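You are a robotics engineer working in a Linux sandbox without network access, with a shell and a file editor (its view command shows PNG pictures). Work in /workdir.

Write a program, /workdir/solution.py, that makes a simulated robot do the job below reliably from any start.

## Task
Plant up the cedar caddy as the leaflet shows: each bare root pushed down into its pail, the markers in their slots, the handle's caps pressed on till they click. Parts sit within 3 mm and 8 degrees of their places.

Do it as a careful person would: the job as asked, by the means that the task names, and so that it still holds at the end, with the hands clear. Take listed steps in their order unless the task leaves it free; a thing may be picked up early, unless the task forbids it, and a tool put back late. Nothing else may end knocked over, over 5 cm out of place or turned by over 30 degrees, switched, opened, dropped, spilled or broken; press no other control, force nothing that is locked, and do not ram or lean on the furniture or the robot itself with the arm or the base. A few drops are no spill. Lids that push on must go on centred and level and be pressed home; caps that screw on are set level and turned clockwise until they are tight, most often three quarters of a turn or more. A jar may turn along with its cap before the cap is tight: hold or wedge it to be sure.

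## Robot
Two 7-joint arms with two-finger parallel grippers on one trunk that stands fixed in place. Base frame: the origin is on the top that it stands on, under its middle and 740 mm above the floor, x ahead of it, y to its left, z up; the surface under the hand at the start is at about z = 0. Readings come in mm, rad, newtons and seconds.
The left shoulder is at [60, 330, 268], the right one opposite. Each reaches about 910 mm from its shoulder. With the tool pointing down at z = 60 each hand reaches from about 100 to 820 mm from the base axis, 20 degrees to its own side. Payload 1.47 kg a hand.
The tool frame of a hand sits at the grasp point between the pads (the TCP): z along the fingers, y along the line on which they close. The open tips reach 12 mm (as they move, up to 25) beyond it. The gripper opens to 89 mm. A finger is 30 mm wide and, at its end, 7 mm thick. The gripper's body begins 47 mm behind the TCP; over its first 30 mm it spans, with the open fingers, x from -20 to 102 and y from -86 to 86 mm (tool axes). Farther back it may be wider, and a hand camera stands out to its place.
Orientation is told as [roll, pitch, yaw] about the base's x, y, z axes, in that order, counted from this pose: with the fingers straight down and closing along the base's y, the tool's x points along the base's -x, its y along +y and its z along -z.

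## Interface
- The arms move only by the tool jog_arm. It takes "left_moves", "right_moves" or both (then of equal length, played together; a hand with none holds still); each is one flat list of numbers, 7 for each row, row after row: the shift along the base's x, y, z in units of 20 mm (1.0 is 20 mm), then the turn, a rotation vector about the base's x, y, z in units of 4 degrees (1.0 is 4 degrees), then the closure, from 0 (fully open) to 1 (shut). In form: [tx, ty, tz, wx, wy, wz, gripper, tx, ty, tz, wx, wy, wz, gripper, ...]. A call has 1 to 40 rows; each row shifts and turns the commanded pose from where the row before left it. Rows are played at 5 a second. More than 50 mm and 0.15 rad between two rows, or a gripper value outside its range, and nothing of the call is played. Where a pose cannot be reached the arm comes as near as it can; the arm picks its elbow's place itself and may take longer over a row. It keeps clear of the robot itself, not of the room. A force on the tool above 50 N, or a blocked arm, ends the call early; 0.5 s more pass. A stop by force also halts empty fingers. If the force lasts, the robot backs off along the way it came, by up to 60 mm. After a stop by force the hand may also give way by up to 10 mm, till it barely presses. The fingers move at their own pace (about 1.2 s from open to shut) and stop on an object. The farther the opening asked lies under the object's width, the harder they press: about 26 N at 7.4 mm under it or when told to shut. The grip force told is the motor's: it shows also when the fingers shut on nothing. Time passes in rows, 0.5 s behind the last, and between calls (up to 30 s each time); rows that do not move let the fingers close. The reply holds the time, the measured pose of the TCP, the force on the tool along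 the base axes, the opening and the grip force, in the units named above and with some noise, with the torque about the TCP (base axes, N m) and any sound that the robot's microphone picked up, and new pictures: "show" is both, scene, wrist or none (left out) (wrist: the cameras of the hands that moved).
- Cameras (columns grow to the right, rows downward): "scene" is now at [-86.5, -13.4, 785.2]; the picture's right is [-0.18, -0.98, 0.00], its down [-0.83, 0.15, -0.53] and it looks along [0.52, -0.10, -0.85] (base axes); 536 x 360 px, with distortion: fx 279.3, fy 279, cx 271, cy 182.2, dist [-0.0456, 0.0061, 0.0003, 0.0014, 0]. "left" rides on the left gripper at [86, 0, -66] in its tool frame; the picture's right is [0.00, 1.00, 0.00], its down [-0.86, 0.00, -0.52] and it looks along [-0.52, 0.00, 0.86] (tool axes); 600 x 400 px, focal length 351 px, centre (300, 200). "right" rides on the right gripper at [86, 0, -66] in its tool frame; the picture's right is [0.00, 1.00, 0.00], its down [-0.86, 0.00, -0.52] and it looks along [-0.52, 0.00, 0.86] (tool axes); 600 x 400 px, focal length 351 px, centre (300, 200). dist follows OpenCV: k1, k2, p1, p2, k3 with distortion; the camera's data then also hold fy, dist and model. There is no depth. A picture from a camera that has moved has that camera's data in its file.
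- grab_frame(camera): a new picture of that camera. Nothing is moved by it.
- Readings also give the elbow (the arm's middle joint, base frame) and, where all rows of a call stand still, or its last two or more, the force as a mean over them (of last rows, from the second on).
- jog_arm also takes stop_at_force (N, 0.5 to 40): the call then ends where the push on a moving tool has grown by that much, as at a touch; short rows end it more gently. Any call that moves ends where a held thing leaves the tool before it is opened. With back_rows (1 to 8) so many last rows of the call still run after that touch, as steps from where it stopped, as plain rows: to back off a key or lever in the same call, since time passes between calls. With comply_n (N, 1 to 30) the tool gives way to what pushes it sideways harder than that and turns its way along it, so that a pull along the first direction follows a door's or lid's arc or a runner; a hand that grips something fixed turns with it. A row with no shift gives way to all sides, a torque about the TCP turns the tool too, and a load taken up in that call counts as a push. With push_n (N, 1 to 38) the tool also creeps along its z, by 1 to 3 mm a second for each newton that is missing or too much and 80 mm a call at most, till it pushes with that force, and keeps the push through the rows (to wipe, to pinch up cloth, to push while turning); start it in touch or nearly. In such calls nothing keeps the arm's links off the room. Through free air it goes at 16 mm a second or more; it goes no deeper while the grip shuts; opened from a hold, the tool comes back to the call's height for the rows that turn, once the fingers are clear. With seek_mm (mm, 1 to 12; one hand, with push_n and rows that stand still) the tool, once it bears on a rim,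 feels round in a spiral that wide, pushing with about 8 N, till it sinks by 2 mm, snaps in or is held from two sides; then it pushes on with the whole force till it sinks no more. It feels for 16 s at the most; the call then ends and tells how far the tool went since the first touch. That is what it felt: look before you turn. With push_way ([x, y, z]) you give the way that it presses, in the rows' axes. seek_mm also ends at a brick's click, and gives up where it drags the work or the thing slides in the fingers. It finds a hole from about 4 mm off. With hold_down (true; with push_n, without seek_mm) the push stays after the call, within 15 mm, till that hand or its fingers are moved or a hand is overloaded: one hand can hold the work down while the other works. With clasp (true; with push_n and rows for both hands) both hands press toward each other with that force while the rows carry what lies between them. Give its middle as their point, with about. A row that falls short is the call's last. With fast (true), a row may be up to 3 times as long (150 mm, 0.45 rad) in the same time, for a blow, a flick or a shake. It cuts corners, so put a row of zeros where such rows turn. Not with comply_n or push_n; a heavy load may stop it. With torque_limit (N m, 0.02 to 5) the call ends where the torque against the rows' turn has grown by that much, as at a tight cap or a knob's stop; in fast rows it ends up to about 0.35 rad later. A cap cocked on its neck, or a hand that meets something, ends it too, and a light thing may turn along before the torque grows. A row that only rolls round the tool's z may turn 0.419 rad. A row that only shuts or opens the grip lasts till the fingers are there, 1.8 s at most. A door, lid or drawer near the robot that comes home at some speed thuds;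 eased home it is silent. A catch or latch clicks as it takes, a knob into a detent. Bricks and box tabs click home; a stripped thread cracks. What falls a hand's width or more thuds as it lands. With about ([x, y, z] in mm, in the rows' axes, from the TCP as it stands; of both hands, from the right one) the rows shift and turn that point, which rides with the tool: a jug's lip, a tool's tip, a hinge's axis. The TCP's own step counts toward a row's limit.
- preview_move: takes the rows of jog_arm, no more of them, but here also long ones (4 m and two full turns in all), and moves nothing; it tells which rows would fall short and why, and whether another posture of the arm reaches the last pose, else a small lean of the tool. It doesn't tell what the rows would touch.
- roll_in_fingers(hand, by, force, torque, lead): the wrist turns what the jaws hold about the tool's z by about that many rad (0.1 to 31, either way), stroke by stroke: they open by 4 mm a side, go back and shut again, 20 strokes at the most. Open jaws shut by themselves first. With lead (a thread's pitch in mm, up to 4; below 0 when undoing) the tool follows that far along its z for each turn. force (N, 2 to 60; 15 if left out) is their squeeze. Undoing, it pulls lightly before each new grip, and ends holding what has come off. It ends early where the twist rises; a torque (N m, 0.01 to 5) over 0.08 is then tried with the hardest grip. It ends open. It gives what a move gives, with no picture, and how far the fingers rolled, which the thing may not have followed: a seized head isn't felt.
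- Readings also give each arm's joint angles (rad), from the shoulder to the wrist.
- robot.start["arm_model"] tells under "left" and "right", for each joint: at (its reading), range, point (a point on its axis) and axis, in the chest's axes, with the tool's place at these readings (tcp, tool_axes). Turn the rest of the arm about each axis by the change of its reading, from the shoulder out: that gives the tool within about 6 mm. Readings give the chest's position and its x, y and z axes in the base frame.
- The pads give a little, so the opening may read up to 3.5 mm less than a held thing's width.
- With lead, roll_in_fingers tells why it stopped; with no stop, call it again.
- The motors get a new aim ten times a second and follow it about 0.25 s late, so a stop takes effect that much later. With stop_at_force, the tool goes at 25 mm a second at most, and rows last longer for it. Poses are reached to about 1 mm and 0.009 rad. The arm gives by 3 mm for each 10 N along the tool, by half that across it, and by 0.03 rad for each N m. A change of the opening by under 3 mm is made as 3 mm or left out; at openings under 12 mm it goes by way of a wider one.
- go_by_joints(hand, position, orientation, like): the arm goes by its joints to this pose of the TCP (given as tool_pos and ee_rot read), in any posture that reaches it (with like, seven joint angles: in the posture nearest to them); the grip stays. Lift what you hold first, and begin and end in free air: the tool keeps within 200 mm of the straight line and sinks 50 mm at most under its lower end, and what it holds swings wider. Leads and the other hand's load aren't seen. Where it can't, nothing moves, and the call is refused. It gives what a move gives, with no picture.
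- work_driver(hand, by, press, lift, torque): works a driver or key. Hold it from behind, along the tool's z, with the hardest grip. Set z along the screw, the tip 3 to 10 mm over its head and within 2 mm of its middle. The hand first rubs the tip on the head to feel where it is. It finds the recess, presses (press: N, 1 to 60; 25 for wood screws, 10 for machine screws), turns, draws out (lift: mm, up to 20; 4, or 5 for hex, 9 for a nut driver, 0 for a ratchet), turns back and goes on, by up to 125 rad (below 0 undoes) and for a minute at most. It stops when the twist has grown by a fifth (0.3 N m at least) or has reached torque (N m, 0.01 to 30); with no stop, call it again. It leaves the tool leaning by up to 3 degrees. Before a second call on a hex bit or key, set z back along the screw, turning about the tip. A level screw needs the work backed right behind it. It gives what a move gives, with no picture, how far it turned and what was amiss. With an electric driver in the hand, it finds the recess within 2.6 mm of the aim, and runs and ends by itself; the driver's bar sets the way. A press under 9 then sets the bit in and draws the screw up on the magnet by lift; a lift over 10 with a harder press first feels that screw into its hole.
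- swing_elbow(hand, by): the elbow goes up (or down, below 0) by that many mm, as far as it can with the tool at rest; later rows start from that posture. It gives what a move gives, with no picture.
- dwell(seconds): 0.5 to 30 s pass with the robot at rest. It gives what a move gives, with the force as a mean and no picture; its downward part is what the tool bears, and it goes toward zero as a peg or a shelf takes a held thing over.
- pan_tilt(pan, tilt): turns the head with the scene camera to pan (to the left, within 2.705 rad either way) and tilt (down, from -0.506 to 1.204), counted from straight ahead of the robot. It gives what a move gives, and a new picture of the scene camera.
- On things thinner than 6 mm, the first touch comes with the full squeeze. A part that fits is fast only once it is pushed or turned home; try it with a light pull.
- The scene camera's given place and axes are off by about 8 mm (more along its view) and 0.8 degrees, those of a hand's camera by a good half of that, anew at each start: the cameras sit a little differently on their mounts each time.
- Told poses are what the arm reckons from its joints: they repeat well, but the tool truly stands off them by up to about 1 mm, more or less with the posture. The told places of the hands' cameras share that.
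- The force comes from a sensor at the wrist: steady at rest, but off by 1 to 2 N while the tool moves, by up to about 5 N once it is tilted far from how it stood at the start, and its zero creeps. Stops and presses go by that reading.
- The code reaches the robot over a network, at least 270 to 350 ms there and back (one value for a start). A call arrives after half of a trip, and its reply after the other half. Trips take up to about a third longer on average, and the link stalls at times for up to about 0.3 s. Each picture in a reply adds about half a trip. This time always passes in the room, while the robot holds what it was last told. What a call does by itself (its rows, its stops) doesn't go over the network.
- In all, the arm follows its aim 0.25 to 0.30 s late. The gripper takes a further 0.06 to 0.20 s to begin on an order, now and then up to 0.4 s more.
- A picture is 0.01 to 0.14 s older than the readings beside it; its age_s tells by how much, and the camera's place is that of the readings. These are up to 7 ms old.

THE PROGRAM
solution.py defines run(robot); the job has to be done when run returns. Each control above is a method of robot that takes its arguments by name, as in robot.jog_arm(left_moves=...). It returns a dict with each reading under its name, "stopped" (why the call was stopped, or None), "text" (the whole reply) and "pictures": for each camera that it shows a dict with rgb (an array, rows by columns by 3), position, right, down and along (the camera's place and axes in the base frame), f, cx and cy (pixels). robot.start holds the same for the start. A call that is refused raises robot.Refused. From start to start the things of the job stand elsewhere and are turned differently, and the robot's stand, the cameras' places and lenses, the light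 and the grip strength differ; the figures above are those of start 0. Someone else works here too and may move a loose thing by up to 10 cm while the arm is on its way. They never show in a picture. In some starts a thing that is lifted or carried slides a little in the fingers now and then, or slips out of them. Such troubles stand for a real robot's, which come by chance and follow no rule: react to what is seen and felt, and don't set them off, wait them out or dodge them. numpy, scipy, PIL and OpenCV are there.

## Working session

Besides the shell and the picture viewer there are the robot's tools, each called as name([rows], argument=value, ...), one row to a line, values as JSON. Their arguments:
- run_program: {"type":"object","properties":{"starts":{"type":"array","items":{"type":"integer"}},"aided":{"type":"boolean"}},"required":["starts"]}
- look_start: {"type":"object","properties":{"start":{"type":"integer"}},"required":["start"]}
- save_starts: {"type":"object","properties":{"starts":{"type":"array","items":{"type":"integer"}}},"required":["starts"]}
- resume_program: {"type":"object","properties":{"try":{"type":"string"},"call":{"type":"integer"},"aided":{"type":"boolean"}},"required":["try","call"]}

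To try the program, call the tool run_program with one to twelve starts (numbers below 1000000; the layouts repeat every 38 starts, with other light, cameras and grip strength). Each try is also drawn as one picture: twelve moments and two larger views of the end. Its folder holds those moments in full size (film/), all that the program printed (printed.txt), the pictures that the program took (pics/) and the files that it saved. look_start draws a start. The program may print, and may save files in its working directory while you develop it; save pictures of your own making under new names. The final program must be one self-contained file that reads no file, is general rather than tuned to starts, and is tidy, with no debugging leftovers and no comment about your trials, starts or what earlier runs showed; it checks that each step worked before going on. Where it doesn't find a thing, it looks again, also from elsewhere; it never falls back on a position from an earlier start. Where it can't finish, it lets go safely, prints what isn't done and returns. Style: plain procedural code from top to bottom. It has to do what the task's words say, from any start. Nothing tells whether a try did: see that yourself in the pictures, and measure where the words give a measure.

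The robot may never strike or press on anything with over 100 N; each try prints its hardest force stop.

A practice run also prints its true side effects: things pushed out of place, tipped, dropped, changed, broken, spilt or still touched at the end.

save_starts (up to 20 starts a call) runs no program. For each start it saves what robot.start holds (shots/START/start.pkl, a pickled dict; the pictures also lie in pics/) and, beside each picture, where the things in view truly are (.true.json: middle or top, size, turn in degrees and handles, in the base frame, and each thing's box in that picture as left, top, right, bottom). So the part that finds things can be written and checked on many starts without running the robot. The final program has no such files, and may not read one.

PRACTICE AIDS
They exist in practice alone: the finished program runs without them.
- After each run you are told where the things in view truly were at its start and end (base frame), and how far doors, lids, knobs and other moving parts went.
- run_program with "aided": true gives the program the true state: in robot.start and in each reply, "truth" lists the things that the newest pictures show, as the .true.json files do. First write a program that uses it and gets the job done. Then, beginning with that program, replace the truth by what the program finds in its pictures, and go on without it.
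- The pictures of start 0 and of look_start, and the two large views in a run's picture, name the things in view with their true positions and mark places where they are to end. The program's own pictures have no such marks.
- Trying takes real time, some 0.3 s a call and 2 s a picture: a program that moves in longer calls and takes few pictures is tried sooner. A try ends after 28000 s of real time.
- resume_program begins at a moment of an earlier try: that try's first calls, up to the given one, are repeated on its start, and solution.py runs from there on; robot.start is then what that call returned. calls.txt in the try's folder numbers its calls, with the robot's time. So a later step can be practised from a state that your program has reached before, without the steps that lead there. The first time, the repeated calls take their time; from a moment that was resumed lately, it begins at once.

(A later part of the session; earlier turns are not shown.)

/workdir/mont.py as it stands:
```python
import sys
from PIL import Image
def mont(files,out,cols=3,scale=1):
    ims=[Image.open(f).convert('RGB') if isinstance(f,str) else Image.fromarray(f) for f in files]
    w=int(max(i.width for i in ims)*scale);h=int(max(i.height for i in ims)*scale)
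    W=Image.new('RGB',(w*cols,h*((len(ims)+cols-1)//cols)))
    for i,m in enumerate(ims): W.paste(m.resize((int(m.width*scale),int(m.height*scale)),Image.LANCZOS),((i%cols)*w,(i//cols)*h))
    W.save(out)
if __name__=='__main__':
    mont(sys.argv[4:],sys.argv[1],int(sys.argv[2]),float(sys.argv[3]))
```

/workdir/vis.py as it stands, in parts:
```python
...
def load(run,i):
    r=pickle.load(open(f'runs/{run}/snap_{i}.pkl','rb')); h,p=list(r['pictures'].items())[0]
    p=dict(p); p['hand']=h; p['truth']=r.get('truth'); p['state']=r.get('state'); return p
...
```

```bash
cd /workdir; ls; cat exlib.py; cat vis.py
```

```text
ba0.py
cal0.npy
exlib.py
g.py
mont.py
ov.py
pics
runs
shots
solution.py
start0
tab.py
vis.py
import numpy as np, pickle, time
from scipy.spatial.transform import Rotation as Rot
R0=np.diag([-1.,1.,-1.])
S={}
np.set_printoptions(precision=2,suppress=True,linewidth=160)
def init(robot):
    S['robot']=robot; S['r']=robot.start; S['g']={h:max(0,1-robot.start[h+'_finger_gap']/88.7) for h in ('left','right')}; S['n']=0; S['c']={h:pose(h) for h in ('left','right')}
def pose(h,r=None):
    r=r or S['r']
    return np.array(r[h+'_tool_pos'],float), Rot.from_euler('xyz',r[h+'_ee_rot']).as_matrix()@R0
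def ori(yaw=0,pitch=0,roll=0):
    return Rot.from_euler('xyz',[roll,pitch,yaw],degrees=True).as_matrix()@R0
def tipz(gap): return 12+np.sqrt(55**2-(35.465-(89-gap)/2)**2)-42.04
def move(h,p=None,R=None,g=None,step=40,still=0,d=None,**kw):
    p0,Ra=S['c'][h]
    p=p0 if p is None else np.array(p,float); R=Ra if R is None else R
    if d is not None: p=p0+np.array(d,float)
    if g is not None: S['g'][h]=float(np.clip(1-g/89,0,1))
    w=Rot.from_matrix(R@Ra.T).as_rotvec()
    n=int(max(1,np.ceil(np.linalg.norm(p-p0)/step),np.ceil(np.linalg.norm(w)/0.14)))
    rows=[list((p-p0)/n/20)+list(np.degrees(w)/n/4)+[S['g'][h]]]*n+[[0]*6+[S['g'][h]]]*still
    for i in range(0,len(rows),40):
        r=S['robot'].jog_arm(**{h+'_moves':[float(v) for q in rows[i:i+40] for v in q]},**kw)
        S['r']=r
        if r['stopped']: print('STOP',r['stopped'][:70]); break
    S['c'][h]=pose(h) if r['stopped'] or 'push_n' in kw or 'comply_n' in kw else (p,R)
    return r
def show(h,tag=''):
    r=S['r']
    extra=[f'{k}={v}' for k,v in r.items() if k not in ('text','pictures','truth','time','stopped','head pan, tilt','arm_model') and not k.startswith('stopped') and not k.startswith(('left_','right_','chest')) and 'allow' not in k]
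    print(tag,r['time'],h,r[h+'_tool_pos'],np.degrees(r[h+'_ee_rot']),'F',r[h+'_ft_force'],'gap',r[h+'_finger_gap'],r[h+'_finger_force'],*extra)
def snap(h,name=None):
    r=S['robot'].grab_frame(camera=h)
    S['n']+=1
    r['state']={k:v for k,v in S['r'].items() if k!='pictures'}
    pickle.dump(r,open(f"snap_{name or S['n']}.pkl",'wb'))
    return r
def truth(r,name):
    T=r['truth']; T=T['things'] if isinstance(T,dict) else T
    return [t for t in T if name in t['name']]

def look(h,t,yaw,pitch,dist,name=None):
    R=ori(yaw,pitch); al=R@np.array([-.5172,0,.8559]); p=np.array(t)-al*dist-R@np.array([86,0,-66.])
    move(h,p,R,still=2); show(h,'look'); return snap(h,name)
def tell(r,name):
    for t in truth(r,name): print('   TRUE',t['name'],t['centre'],'yaw',t['yaw'],'tilt',t['tilt'])

def fine(h,p,R=None,tol=0.3,n=5):
    R=S['c'][h][1] if R is None else R
    p=np.array(p,float); move(h,p,R,step=20,still=1)
    for i in range(n):
        q,Q=pose(h); e=p-q; w=Rot.from_matrix(R@Q.T).as_rotvec()
        if np.abs(e[:2]).max()<tol and abs(e[2])<.7: break
        move(h,S['c'][h][0]+e*.9,still=1)
    return i
import pickle,numpy as np,cv2
from scipy.spatial.transform import Rotation as Rot
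from scipy.optimize import least_squares
from scipy import ndimage as ni
from mont import mont
np.set_printoptions(precision=2,suppress=True,linewidth=160)
def load(run,i):
    r=pickle.load(open(f'runs/{run}/snap_{i}.pkl','rb')); h,p=list(r['pictures'].items())[0]
    p=dict(p); p['hand']=h; p['truth']=r.get('truth'); p['state']=r.get('state'); return p
def cam(p,c=np.zeros(7)):
    A=np.array([p['right'],p['down'],p['along']]).T
    U,_,V=np.linalg.svd(A); A=U@V
    return p['position']+A@c[:3], A@Rot.from_rotvec(np.radians(c[3:6])).as_matrix(), p['f']*(1+(c[6] if len(c)>6 else 0)/100)
def proj(p,P,c=np.zeros(7)):
    o,A,f=cam(p,c); q=(np.asarray(P,float)-o)@A
    return q[...,:2]/q[...,2:]*f+[p['cx']-.5,p['cy']-.5]
def onz(p,uv,z,c=np.zeros(7)):
    o,A,f=cam(p,c); uv=np.asarray(uv,float)
    d=np.concatenate([(uv-[p['cx']-.5,p['cy']-.5])/f,np.ones(uv.shape[:-1]+(1,))],-1)@A.T
    return o+d*((z-o[2])/d[...,2:])
def top(p,ctr,w,h,z,s=2,c=np.zeros(7)):
    Y,X=np.meshgrid(ctr[1]+(w/2-np.arange(w*s)/s),ctr[0]+(h/2-np.arange(h*s)/s))
    uv=proj(p,np.stack([X,Y,X*0+z],-1),c).astype('f4')
    return cv2.remap(p['rgb'],uv[...,0],uv[...,1],cv2.INTER_CUBIC)
def blob(p,uv,r=9):
    g=p['rgb'][...,0].astype(float); u,v=int(round(uv[0])),int(round(uv[1]))
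    R=r+8
    if not(R<=u<600-R and R<=v<400-R): return None
    w=g[v-R:v+R+1,u-R:u+R+1]; bg=np.median(w); 
    s=ni.gaussian_filter(w,1); m=s[8:-8,8:-8]; j=np.unravel_index(m.argmin(),m.shape); lo=m.min()
    if lo>0.5*bg: return None
    L,_=ni.label(w<0.72*bg); l=L[j[0]+8,j[1]+8]
    M=L==l
    if M.sum()>400 or M[0].any() or M[-1].any() or M[:,0].any() or M[:,-1].any(): return None
    W=np.clip((0.9*bg-w)/(0.9*bg-0.55*bg),0,1)*ni.binary_dilation(M)
    cy,cx=ni.center_of_mass(W); return np.array([u-R+cx,v-R+cy])
```

```bash
cd /workdir; cat tab.py; cat mont.py; cat ov.py; cat ba0.py; ls runs; ls shots/0; ls shots/0/pics
```

```text
import json,pickle
for s in range(38):
    T={}
    for c in ('scene','left','right'):
        d=json.load(open(f'shots/{s}/pics/000_{c}.true.json'))
        n={}
        for t in d['things']:
            k=t['name']; n[k]=n.get(k,0)+1
            T[(k,tuple(t['centre']))]=t
    print('== start',s)
    print('  '+'; '.join(f"{k[0].replace('small ','').replace('bare-root ','')} {[int(v) for v in t['centre']]} y{int(t['yaw'])}"+(f" T{t['tilt']}" if t['tilt'] else '') for k,t in sorted(T.items())))
import sys
from PIL import Image
def mont(files,out,cols=3,scale=1):
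    ims=[Image.open(f).convert('RGB') if isinstance(f,str) else Image.fromarray(f) for f in files]
    w=int(max(i.width for i in ims)*scale);h=int(max(i.height for i in ims)*scale)
    W=Image.new('RGB',(w*cols,h*((len(ims)+cols-1)//cols)))
    for i,m in enumerate(ims): W.paste(m.resize((int(m.width*scale),int(m.height*scale)),Image.LANCZOS),((i%cols)*w,(i//cols)*h))
    W.save(out)
if __name__=='__main__':
    mont(sys.argv[4:],sys.argv[1],int(sys.argv[2]),float(sys.argv[3]))
from vis import *
C=dict(zip(('right','left'),np.load('cal0.npy')))
def circ(c,r,n=40):
    a=np.linspace(0,2*np.pi,n); return np.array(c)+np.stack([r*np.cos(a),r*np.sin(a),0*a],1)
def rect(c,a,b): return np.array(c)+np.array([[a,b,0],[a,-b,0],[-a,-b,0],[-a,b,0],[a,b,0]])/2
def draw(p,L,c,box,s=4):
    im=cv2.resize(p['rgb'][box[1]:box[3],box[0]:box[2]],None,fx=s,fy=s,interpolation=cv2.INTER_CUBIC)
    for l in L:
        uv=(proj(p,l,c)-box[:2]+.5)*s-.5
        cv2.polylines(im,[(uv*16).astype('i4')],False,(0,255,255),1,cv2.LINE_AA,4)
    return im
if __name__=='__main__':
    O=np.array([365,-90,0.])
    L=[circ(O+[10,y,42],24.5) for y in (-102,-34,34,102)]+[rect(O+[-40,y,42],4,12) for y in (-102,-34,34,102)]
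    for y in (-150,150): L+=[circ(O+[10,y,159],4),circ(O+[10,y,132],4),rect(O+[10,y,132],24,16),rect(O+[10,y,48],24,16),rect(O+[0,y,48],100,16)]
    L+=[rect(O+[0,0,42],100,284),rect(O+[0,0,8],100,316),rect(O+[-115,0,32],22,324)]+[circ(O+[-115,y,32],4.5) for y in (-150,150)]
    ims=[]
    for i,b in ((1,[380,10,600,250]),(2,[380,60,600,320]),(5,[380,60,600,320]),(6,[380,60,600,320])):
        p=load('005_start0',i); ims.append(draw(p,L,C[p['hand']],b,3.6))
    mont(ims,'pics/m0.png',2)
from vis import *
V=[load('005_start0',i) for i in range(1,20)]
p=V[0]
print(onz(p,[[180,131],[260,131],[340,131],[421,131],[184,189],[417,189]],48), onz(p,[[121,40],[481,39]],32))
print(onz(V[8],[[196,180],[298,179],[203,281],[299,281]],36))
P=np.array([[327,y,48] for y in (-189,-123,-57,9)]+[[250,-240,32],[250,60,32]]+[[x,y,36] for x in (331,418) for y in (-315,-400)],float)
obs=[]
for k,p in enumerate(V):
    for j,q in enumerate(P):
        b=blob(p,proj(p,q))
        if b is not None: obs.append((k,j,b))
print(len(obs))
def res(x):
    C={'right':x[:7],'left':x[7:14]}; Q=x[14:].reshape(-1,3)
    return np.concatenate([proj(V[k],Q[j],C[V[k]['hand']])-b for k,j,b in obs]+[x[:14]/np.tile([5,5,5,.5,.5,.5,1],2)*.4])
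s=least_squares(res,np.r_[np.zeros(14),P.ravel()],loss='soft_l1',f_scale=.5)
print(s.x[:14].reshape(2,7)); print(s.x[14:].reshape(-1,3))
e=res(s.x)[:-14].reshape(-1,2)
for k in range(len(V)): 
    m=[i for i,o in enumerate(obs) if o[0]==k]
    if m: print(k,len(m),e[m].mean(0),e[m].std(0))
np.save('cal0.npy',s.x[:14].reshape(2,7))
002_start1
004_start0
005_start0
006_start0
007_start0
008_start0
009_start0
010_start0
011_start2
012_start0
pics
start.pkl
000_left.json
000_left.png
000_left.true.json
000_right.json
000_right.png
000_right.true.json
000_scene.json
000_scene.png
000_scene.true.json
```

View /workdir/start0/pics/000_scene.png

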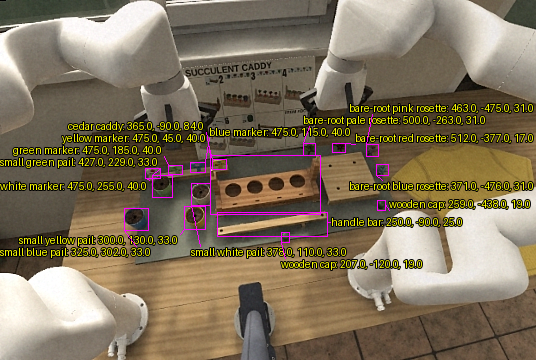

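```bash
cd /workdir; python tab.py | sed 's/leaflet[^;]*;//' | cut -c1-1100 | head -30; cat shots/0/pics/000_scene.true.json | head -c 1500
```

```text
== start 0
  blue rosette [371, -476, 31] y-4; pale rosette [500, -263, 31] y176; pink rosette [463, -475, 31] y-54; red rosette [512, -377, 17] y-73 T69; blue marker [475, 115, 40] y-90; cedar caddy [365, -90, 84] y-90; green marker [475, 185, 40] y-90; handle bar [250, -90, 25] y-90; blue pail [325, 302, 33] y-90; green pail [427, 229, 33] y-164; white pail [378, 110, 33] y-176; yellow pail [300, 130, 33] y-90; white marker [475, 255, 40] y-90; wooden cap [207, -120, 19] y-87; wooden cap [259, -438, 19] y99; yellow marker [475, 45, 40] y-90
== start 1
  blue rosette [493, -387, 31] y-49; pale rosette [422, -464, 31] y-90; pink rosette [331, -316, 38] y-90; red rosette [316, -527, 11] y103 T72; blue marker [475, 115, 40] y-90; cedar caddy [365, -90, 84] y-90; green marker [475, 185, 40] y-90; handle bar [170, -9, 12] y-75 T6; blue pail [320, 303, 33] y-111; green pail [522, 306, 33] y-168; white pail [390, 130, 33] y-90; yellow pail [303, 109, 33] y88; white marker [475, 255, 40] y-90; wooden cap [247, -408, 19] y19; wooden cap [277, -310, 19] y-123; yellow marker [475, 45, 40] y-90
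== start 2
  blue rosette [331, -398, 38] y-90; pale rosette [486, -379, 31] y44; pink rosette [481, -459, 31] y7; red rosette [346, -489, 13] y139 T56; blue marker [475, 115, 40] y-90; cedar caddy [365, -90, 84] y-90; green marker [475, 185, 40] y-90; handle bar [250, -90, 25] y-90; blue pail [417, 264, 33] y3; green pail [319, 321, 31] y-121 T19; white pail [390, 130, 33] y-90; yellow pail [300, 130, 33] y-90; white marker [475, 255, 40] y-90; wooden cap [158, -139, 11] y-10; wooden cap [178, -46, 12] y110 T122; yellow marker [475, 45, 40] y-90
== start 3
  blue rosette [331, -398, 38] y-90; pale rosette [496, -132, 31] y-89; pink rosette [324, -501, 23] y-154; red rosette [433, -473, 17] y-70 T69; blue marker [475, 115, 40] y-90; cedar caddy [365, -90, 84] y-90; green marker [475, 185, 40] y-90; handle bar [174, -243, 7] y-89; blue pail [543, 188, 30] y-144 T18; green pail [302, 321, 31] y-170 T19; white pail [429, 112, 33] y-95; yellow pail [323, 119, 33] y17; white marker [475, 255, 40] y-90; wooden cap [219, -189, 19] y54; wooden cap [244, 18, 19] y-10; yellow marker [475, 45, 40] y-90
== start 4
  blue rosette [456, -589, 31] y81; pale rosette [505, -515, 31] y-156; pink rosette [331, -416, 38] y-90; red rosette [480, -426, 17] y101 T69; blue marker [475, 15, 40] y-90; caddy  cedar caddy [365, -190, 84] y-90; green marker [475, 85, 40] y-90; handle bar [161, -128, 7] y90; planting board [365, -190, 18] y-90; blue pail [300, 120, 33] y-90; green pail [373, 198, 33] y-102; white pail [403, 25, 33] y-69; yellow pail [300, 30, 33] y-90; white marker [475, 155, 40] y-90; yellow marker [475, -55, 40] y-90
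== start 5
  blue rosette [321, -468, 31] y11; pale rosette [387, -477, 31] y-111; pink rosette [331, -316, 38] y-90; red rosette [502, -347, 17] y-38 T69; blue marker [475, 115, 40] y-90; cedar caddy [365, -90, 84] y-90; green marker [475, 185, 40] y-90; handle bar [179, 45, 13] y107 T6; blue pail [316, 307, 33] y-82; green pail [543, 297, 30] y63 T17; white pail [474, -55, 33] y-69; yellow pail [300, 130, 33] y-90; white marker [475, 255, 40] y-90; wooden cap [246, -462, 19] y35; wooden cap [248, -270, 19] y22; yellow marker [475, 45, 40] y-90
== start 6
  blue rosette [384, -519, 31] y-179; pale rosette [498, -445, 31] y134; pink rosette [331, -366, 38] y-90; red rosette [493, -383, 17] y172 T69; blue marker [475, 65, 40] y-90; cedar caddy [365, -140, 84] y-90; green marker [475, 135, 40] y-90; handle bar [215, -96, 19] y105 T12; planting board [365, -140, 18] y-90; blue pail [313, 219, 33] y11; green pail [424, 215, 33] y-112; white pail [390, 80, 33] y-90; yellow pail [483, -168, 33] y-45; white marker [475, 205, 40] y-90; wooden cap [210, -387, 19] y-123; yellow marker [475, -5, 40] y-90
== start 7
  blue rosette [389, -546, 23] y-78; pale rosette [477, -411, 31] y-163; pink rosette [331, -366, 38] y-90; red rosette [508, -475, 17] y-13 T69; blue marker [475, 65, 40] y-90; cedar caddy [365, -140, 84] y-90; green marker [475, 135, 40] y-90; handle bar [180, -389, 12] y96 T10; blue pail [319, 188, 33] y-73; green pail [435, 277, 30] y-92 T15; white pail [467, -105, 33] y176; yellow pail [300, 80, 33] y-90; white marker [475, 205, 40] y-90; wooden cap [214, -128, 19] y4; wooden cap [274, -106, 19] y46; yellow marker [475, -5, 40] y-90
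== start 8
  blue rosette [486, -461, 31] y159; pale rosette [418, -414, 38] y-90; red rosette [469, -557, 17] y-42 T69; blue marker [475, 15, 40] y-90; caddy  cedar caddy [365, -190, 84] y-90; green marker [475, 85, 40] y-90; handle bar [178, -43, 7] y-86; blue pail [343, 225, 30] y-142 T16; green pail [529, 73, 33] y15; white pail [390, 30, 33] y-90; yellow pail [300, 30, 33] y-90; white marker [475, 155, 40] y-90; wooden cap [92, -245, 11] y-76; wooden cap [275, -240, 19] y-149; yellow marker [475, -55, 40] y-90
== start 9
  blue rosette [386, -475, 31] y-148; pale rosette [492, -375, 31] y-71; pink rosette [307, -483, 31] y176; red rosette [418, -402, 39] y-90; blue marker [475, 115, 40] y-90; caddy  green marker [475, 185, 40] y-90; handle bar [250, -90, 25] y-90; blue pail [393, 240, 33] y-124; green pail [502, 329, 29] y-101 T14; white pail [390, 130, 33] y-90; yellow pail [300, 130, 33] y-90; white marker [475, 255, 40] y-90; wooden cap [162, -351, 11] y-8; wooden cap [203, -28, 19] y-46; yellow marker [475, 45, 40] y-90
== start 10
  blue rosette [326, -499, 23] y68; pale rosette [497, -362, 31] y-7; pink rosette [451, -475, 31] y-122; red rosette [418, -402, 39] y-90; blue marker [475, 115, 40] y-90; cedar caddy [365, -90, 84] y-90; green marker [475, 185, 40] y-90; handle bar [250, -90, 25] y-90; planting board [365, -90, 18] y-90; blue pail [332, 209, 33] y100; green pail [385, 326, 30] y175 T15; white pail [390, 130, 33] y-90; yellow pail [300, 130, 33] y-90; white marker [475, 255, 40] y-90; wooden cap [179, -131, 11] y86 T90; yellow marker [475, 45, 40] y-90
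== start 11
  blue rosette [435, -358, 31] y-86; pale rosette [418, -214, 38] y-90; pink rosette [351, -383, 31] y30; red rosette [418, -302, 39] y-90; blue marker [475, 215, 40] y-90; cedar caddy [365, 10, 84] y-90; green marker [475, 285, 40] y-90; handle bar [250, 10, 25] y-90; blue pail [319, 330, 33] y75; green pail [407, 336, 33] y-26; white pail [390, 230, 33] y-90; yellow pail [322, 211, 33] y2; white marker [475, 355, 40] y-90; wooden cap [95, -12, 11] y-162; wooden cap [123, -154, 11] y-153; yellow marker [475, 145, 40] y-90
== start 12
  blue rosette [358, -452, 31] y-25; pale rosette [447, -482, 31] y155; pink rosette [486, -318, 19] y-135 T69; red rosette [418, -402, 39] y-90; blue marker [475, 115, 40] y-90; cedar caddy [365, -90, 84] y-90; green marker [475, 185, 40] y-90; handle bar [181, -59, 7] y87; blue pail [528, 180, 33] y20; green pail [388, 264, 33] y105; white pail [400, 122, 33] y88; yellow pail [300, 130, 33] y-90; white marker [475, 255, 40] y-90; wooden cap [235, -468, 19] y-112; wooden cap [253, -328, 19] y138; yellow marker [475, 45, 40] y-90
== start 13
  blue rosette [450, -573, 31] y30; pale rosette [356, -574, 31] y142; pink rosette [331, -416, 38] y-90; red rosette [493, -396, 17] y76 T69; blue marker [475, 15, 40] y-90; caddy  cedar caddy [365, -190, 84] y-90; green marker [475, 85, 40] y-90; handle bar [250, -190, 25] y-90; blue pail [300, 148, 33] y176; green pail [419, 162, 33] y-12; white pail [477, -122, 33] y18; yellow pail [362, 21, 33] y-20; white marker [475, 155, 40] y-90; wooden cap [212, -161, 19] y102; yellow marker [475, -55, 40] y-90
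== start 14
  blue rosette [481, -448, 31] y106; pale rosette [499, -354, 31] y48; pink rosette [364, -573, 31] y130; red rosette [441, -603, 12] y116 T69; blue marker [475, 15, 40] y-90; cedar caddy [365, -190, 84] y-90; green marker [475, 85, 40] y-90; handle bar [185, -3, 13] y81 T9; planting board [365, -190, 18] y-90; blue pail [308, 142, 33] y-139; green pail [397, 174, 33] y160; white pail [485, -196, 33] y-92; yellow pail [300, 30, 33] y-90; white marker [475, 155, 40] y-90; wooden cap [186, -248, 11] y37; yellow marker [475, -55, 40] y-90
{"time_s": 0.0, "things": [{"name": "small green pail", "centre": [427.0, 229.0, 33.0], "size": [55.0, 55.0, 50.0], "yaw": -164.0, "tilt": 0, "foot_top_z": [8.0, 58.0], "box": [152, 175, 172, 197]}, {"name": "green marker", "centre": [475.0, 185.0, 40.0], "size": [40.0, 3.0, 64.0], "yaw": -90.0, "tilt": 0, "foot_top_z": [8.0, 72.0], "box": [168, 165, 182, 174]}, {"name": "small yellow pail", "centre": [300.0, 130.0, 33.0], "size": [55.0, 55.0, 50.0], "yaw": -90.0, "tilt": 0, "foot_top_z": [8.0, 58.0], "box": [184, 206, 205, 229]}, {"name": "yellow marker", "centre": [475.0, 45.0, 40.0], "size": [40.0, 3.0, 64.0], "yaw": -90.0, "tilt": 0, "foot_top_z": [8.0, 72.0], "box": [212, 159, 226, 169]}, {"name": "small white pail", "centre": [378.0, 110.0, 33.0], "size": [55.0, 55.0, 50.0], "yaw": -176.0, "tilt": 0, "foot_top_z": [8.0, 58.0], "box": [191, 183, 210, 205]}, {"name": "white marker", "centre": [475.0, 255.0, 40.0], "size": [40.0, 3.0, 64.0], "yaw": -90.0, "tilt": 0, "foot_top_z": [8.0, 72.0], "box": [145, 168, 160, 178]}, {"name": "small blue pail", "centre": [325.0, 302.0, 33.0], "size": [55.0, 55.0, 50.0], "yaw": -90.0, "tilt": 0, "foot_top_z": [8.0, 58.0], "box": [124, 208, 148, 230]}, {"name": "blue marker", "centre": [475.0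, 115.0, 40.0], "size": [40.0, 3.0, 64.0], "yaw": -90.0, "tilt": 0, "foot_top_z": [8.0, 72.0], "box": [190, 162, 205, 172]}, {"name": "handle bar", "centre": [250.0, -90.0, 25.0], "size": [324.0, 22.0, 14.0], "yaw": -90.0, "tilt": 0, "foot_top_z": [
```

```bash
cd /workdir; cat > lay.py <<'E'
import json,numpy as np
def layout(s):
    T={}
    for c in ('scene','left','right'):
        d=json.load(open(f'shots/{s}/pics/000_{c}.true.json'))
        for t in d['things']: T[(t['name'],tuple(t['centre']))]=t
    return list(T.values())
if __name__=='__main__':
    for s in range(38):
        L=layout(s); O=[t for t in L if t['name']=='cedar caddy']
        mk=[t for t in L if t['name']=='yellow marker']
        O=np.array(O[0]['centre'][:2]) if O else np.array(mk[0]['centre'][:2])-[110,135]
        f=lambda t:f"{t['name'].replace('small ','').replace('bare-root ','').replace('wooden ','').replace('handle ','')[:3]}({int(t['centre'][0])},{int(t['centre'][1])},{int(t['centre'][2])})"+(f"T{t['tilt']}" if t['tilt'] else '')
        ly=[t for t in L if 'rosette' in t['name'] and t['tilt']>5]
        print(s,O.astype(int),'ly:',*[f(t) for t in ly],'|',*[f(t)+f"y{int(t['yaw'])}" for t in L if 'bar' in t['name'].split()],*[f(t) for t in L if 'cap' in t['name'].split()])
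E
python lay.py; python mont.py pics/m0.png 3 0.75 shots/{3,8,14,21,27,33}/pics/000_scene.png shots/{3,8,14}/pics/000_right.png shots/{21,27,33}/pics/000_left.png
```

```text
0 [365 -90] ly: red(512,-377,17)T69 | bar(250,-90,25)y-90 cap(259,-438,19) cap(207,-120,19)
1 [365 -90] ly: red(316,-527,11)T72 | bar(170,-9,12)T6y-75 cap(247,-408,19) cap(277,-310,19)
2 [365 -90] ly: red(346,-489,13)T56 | bar(250,-90,25)y-90 cap(178,-46,12)T122 cap(158,-139,11)
3 [365 -90] ly: red(433,-473,17)T69 | bar(174,-243,7)y-89 cap(244,18,19) cap(219,-189,19)
4 [ 365 -190] ly: red(480,-426,17)T69 | bar(161,-128,7)y90
5 [365 -90] ly: red(502,-347,17)T69 | bar(179,45,13)T6y107 cap(248,-270,19) cap(246,-462,19)
6 [ 365 -140] ly: red(493,-383,17)T69 | bar(215,-96,19)T12y105 cap(210,-387,19)
7 [ 365 -140] ly: red(508,-475,17)T69 | bar(180,-389,12)T10y96 cap(274,-106,19) cap(214,-128,19)
8 [ 365 -190] ly: red(469,-557,17)T69 | bar(178,-43,7)y-86 cap(92,-245,11) cap(275,-240,19)
9 [365 -90] ly: | bar(250,-90,25)y-90 cap(203,-28,19) cap(162,-351,11)
10 [365 -90] ly: | bar(250,-90,25)y-90 cap(179,-131,11)T90
11 [365  10] ly: | bar(250,10,25)y-90 cap(123,-154,11) cap(95,-12,11)
12 [365 -90] ly: pin(486,-318,19)T69 | bar(181,-59,7)y87 cap(235,-468,19) cap(253,-328,19)
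13 [ 365 -190] ly: red(493,-396,17)T69 | bar(250,-190,25)y-90 cap(212,-161,19)
14 [ 365 -190] ly: red(441,-603,12)T69 | bar(185,-3,13)T9y81 cap(186,-248,11)
15 [ 365 -190] ly: red(493,-488,17)T69 | bar(182,-113,7)y92 cap(251,-375,19)
16 [365 -90] ly: red(320,-470,17)T69 | bar(208,-76,15)y82 cap(205,-334,19) cap(82,-181,11)
17 [365 -90] ly: | bar(177,-19,12)T6y103 cap(261,-223,19) cap(206,-298,19)
18 [ 365 -190] ly: red(424,-559,17)T69 | bar(230,-223,22)T4y111
19 [365 -90] ly: red(472,-525,9)T69 | bar(250,-90,25)y-90 cap(174,-133,11) cap(204,-206,19)
20 [ 365 -190] ly: red(525,-465,13)T56 | bar(250,-190,25)y-90 cap(206,-258,19)
21 [365 -90] ly: red(430,-538,9)T69 | bar(250,-90,25)y-90 cap(202,-159,19) cap(151,-281,11)
22 [365 -90] ly: red(452,-501,12)T81 | bar(169,2,11)T7y-99 cap(202,-384,19) cap(255,-437,19)
23 [ 365 -140] ly: red(527,-452,16)T82 | bar(175,-151,7)y-89 cap(278,-214,19) cap(276,-451,19)
24 [365 -90] ly: red(461,-460,17)T69 | bar(203,-129,18)T23y105 cap(245,-310,19) cap(206,-349,19)
25 [ 365 -190] ly: red(493,-529,17)T69 pin(554,-459,11)T69 | bar(250,-190,25)y-90 cap(124,-230,11)
26 [315 -90] ly: red(425,-360,17)T69 | bar(134,11,13)T9y98 cap(53,-141,11) cap(229,-73,19)
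27 [365 -90] ly: red(438,-456,18)T67 | bar(250,-90,25)y-90 cap(175,-87,11) cap(171,-159,11)
28 [365 -90] ly: red(353,-522,12)T71 | bar(149,-114,12)T4y-114 cap(186,-385,14)T23 cap(278,-258,19)
29 [365 -90] ly: red(404,-485,14)T79 | bar(147,-146,19)T4y-22 cap(201,-378,19) cap(141,-367,11)
30 [365 -90] ly: red(512,-446,17)T69 | bar(265,-2,25)y-91 cap(139,-220,11) cap(230,-439,19)
31 [365 -90] ly: red(420,-531,11)T73 | bar(250,-90,25)y-90 cap(268,-279,19) cap(209,-138,19)
32 [ 365 -190] ly: red(527,-478,13)T56 | bar(208,-227,19)T23y-77
33 [ 365 -190] ly: red(477,-519,17)T69 | bar(196,-62,15)T8y-74 cap(205,-302,19) cap(147,-365,11)
34 [ 365 -140] ly: | bar(157,-193,7)y-82
35 [365 -90] ly: blu(404,-448,17)T68 red(509,-229,17)T69 | bar(151,-120,7)y93 cap(217,-398,19)
36 [365 -90] ly: red(383,-489,13)T56 | bar(166,-140,11)T6y101 cap(276,-455,19) cap(217,-438,19)
37 [365 110] ly: red(501,-134,17)T69 | bar(261,1,24)T3y89 cap(67,84,11) cap(158,5,11)
```

View /workdir/pics/m0.png

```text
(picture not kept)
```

```bash
cd /workdir; ls runs/007_start0 runs/008_start0 runs/009_start0 runs/010_start0 | tr '\n' ' '; python - <<'E'
from vis import *
ims=[load('007_start0',n)['rgb'] for n in ('top0','top3','side0','side1','b0','b1','b2','b3')]
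mont(ims,'pics/m0.png',3,0.85)
E
```

```text
runs/007_start0: calls.txt film film.png pics printed.txt snap_b0.pkl snap_b1.pkl snap_b2.pkl snap_b3.pkl snap_g32.pkl snap_g35.pkl snap_g38.pkl snap_g41.pkl snap_g44.pkl snap_g48.pkl snap_side0.pkl snap_side1.pkl snap_side2.pkl snap_top0.pkl snap_top1.pkl snap_top2.pkl snap_top3.pkl snap_z100.pkl snap_z104.pkl snap_z108.pkl snap_z112.pkl snap_z85.pkl snap_z88.pkl snap_z91.pkl snap_z94.pkl snap_z97.pkl solution.py  runs/008_start0: calls.txt film film.png pics printed.txt snap_a0.pkl snap_a1.pkl snap_g18.pkl snap_g21.pkl snap_g24.pkl snap_g27.pkl snap_g30.pkl snap_g33.pkl snap_g36.pkl solution.py  runs/009_start0: calls.txt film film.png pics printed.txt snap_a.pkl snap_b.pkl solution.py  runs/010_start0: calls.txt film film.png pics printed.txt solution.py 
```

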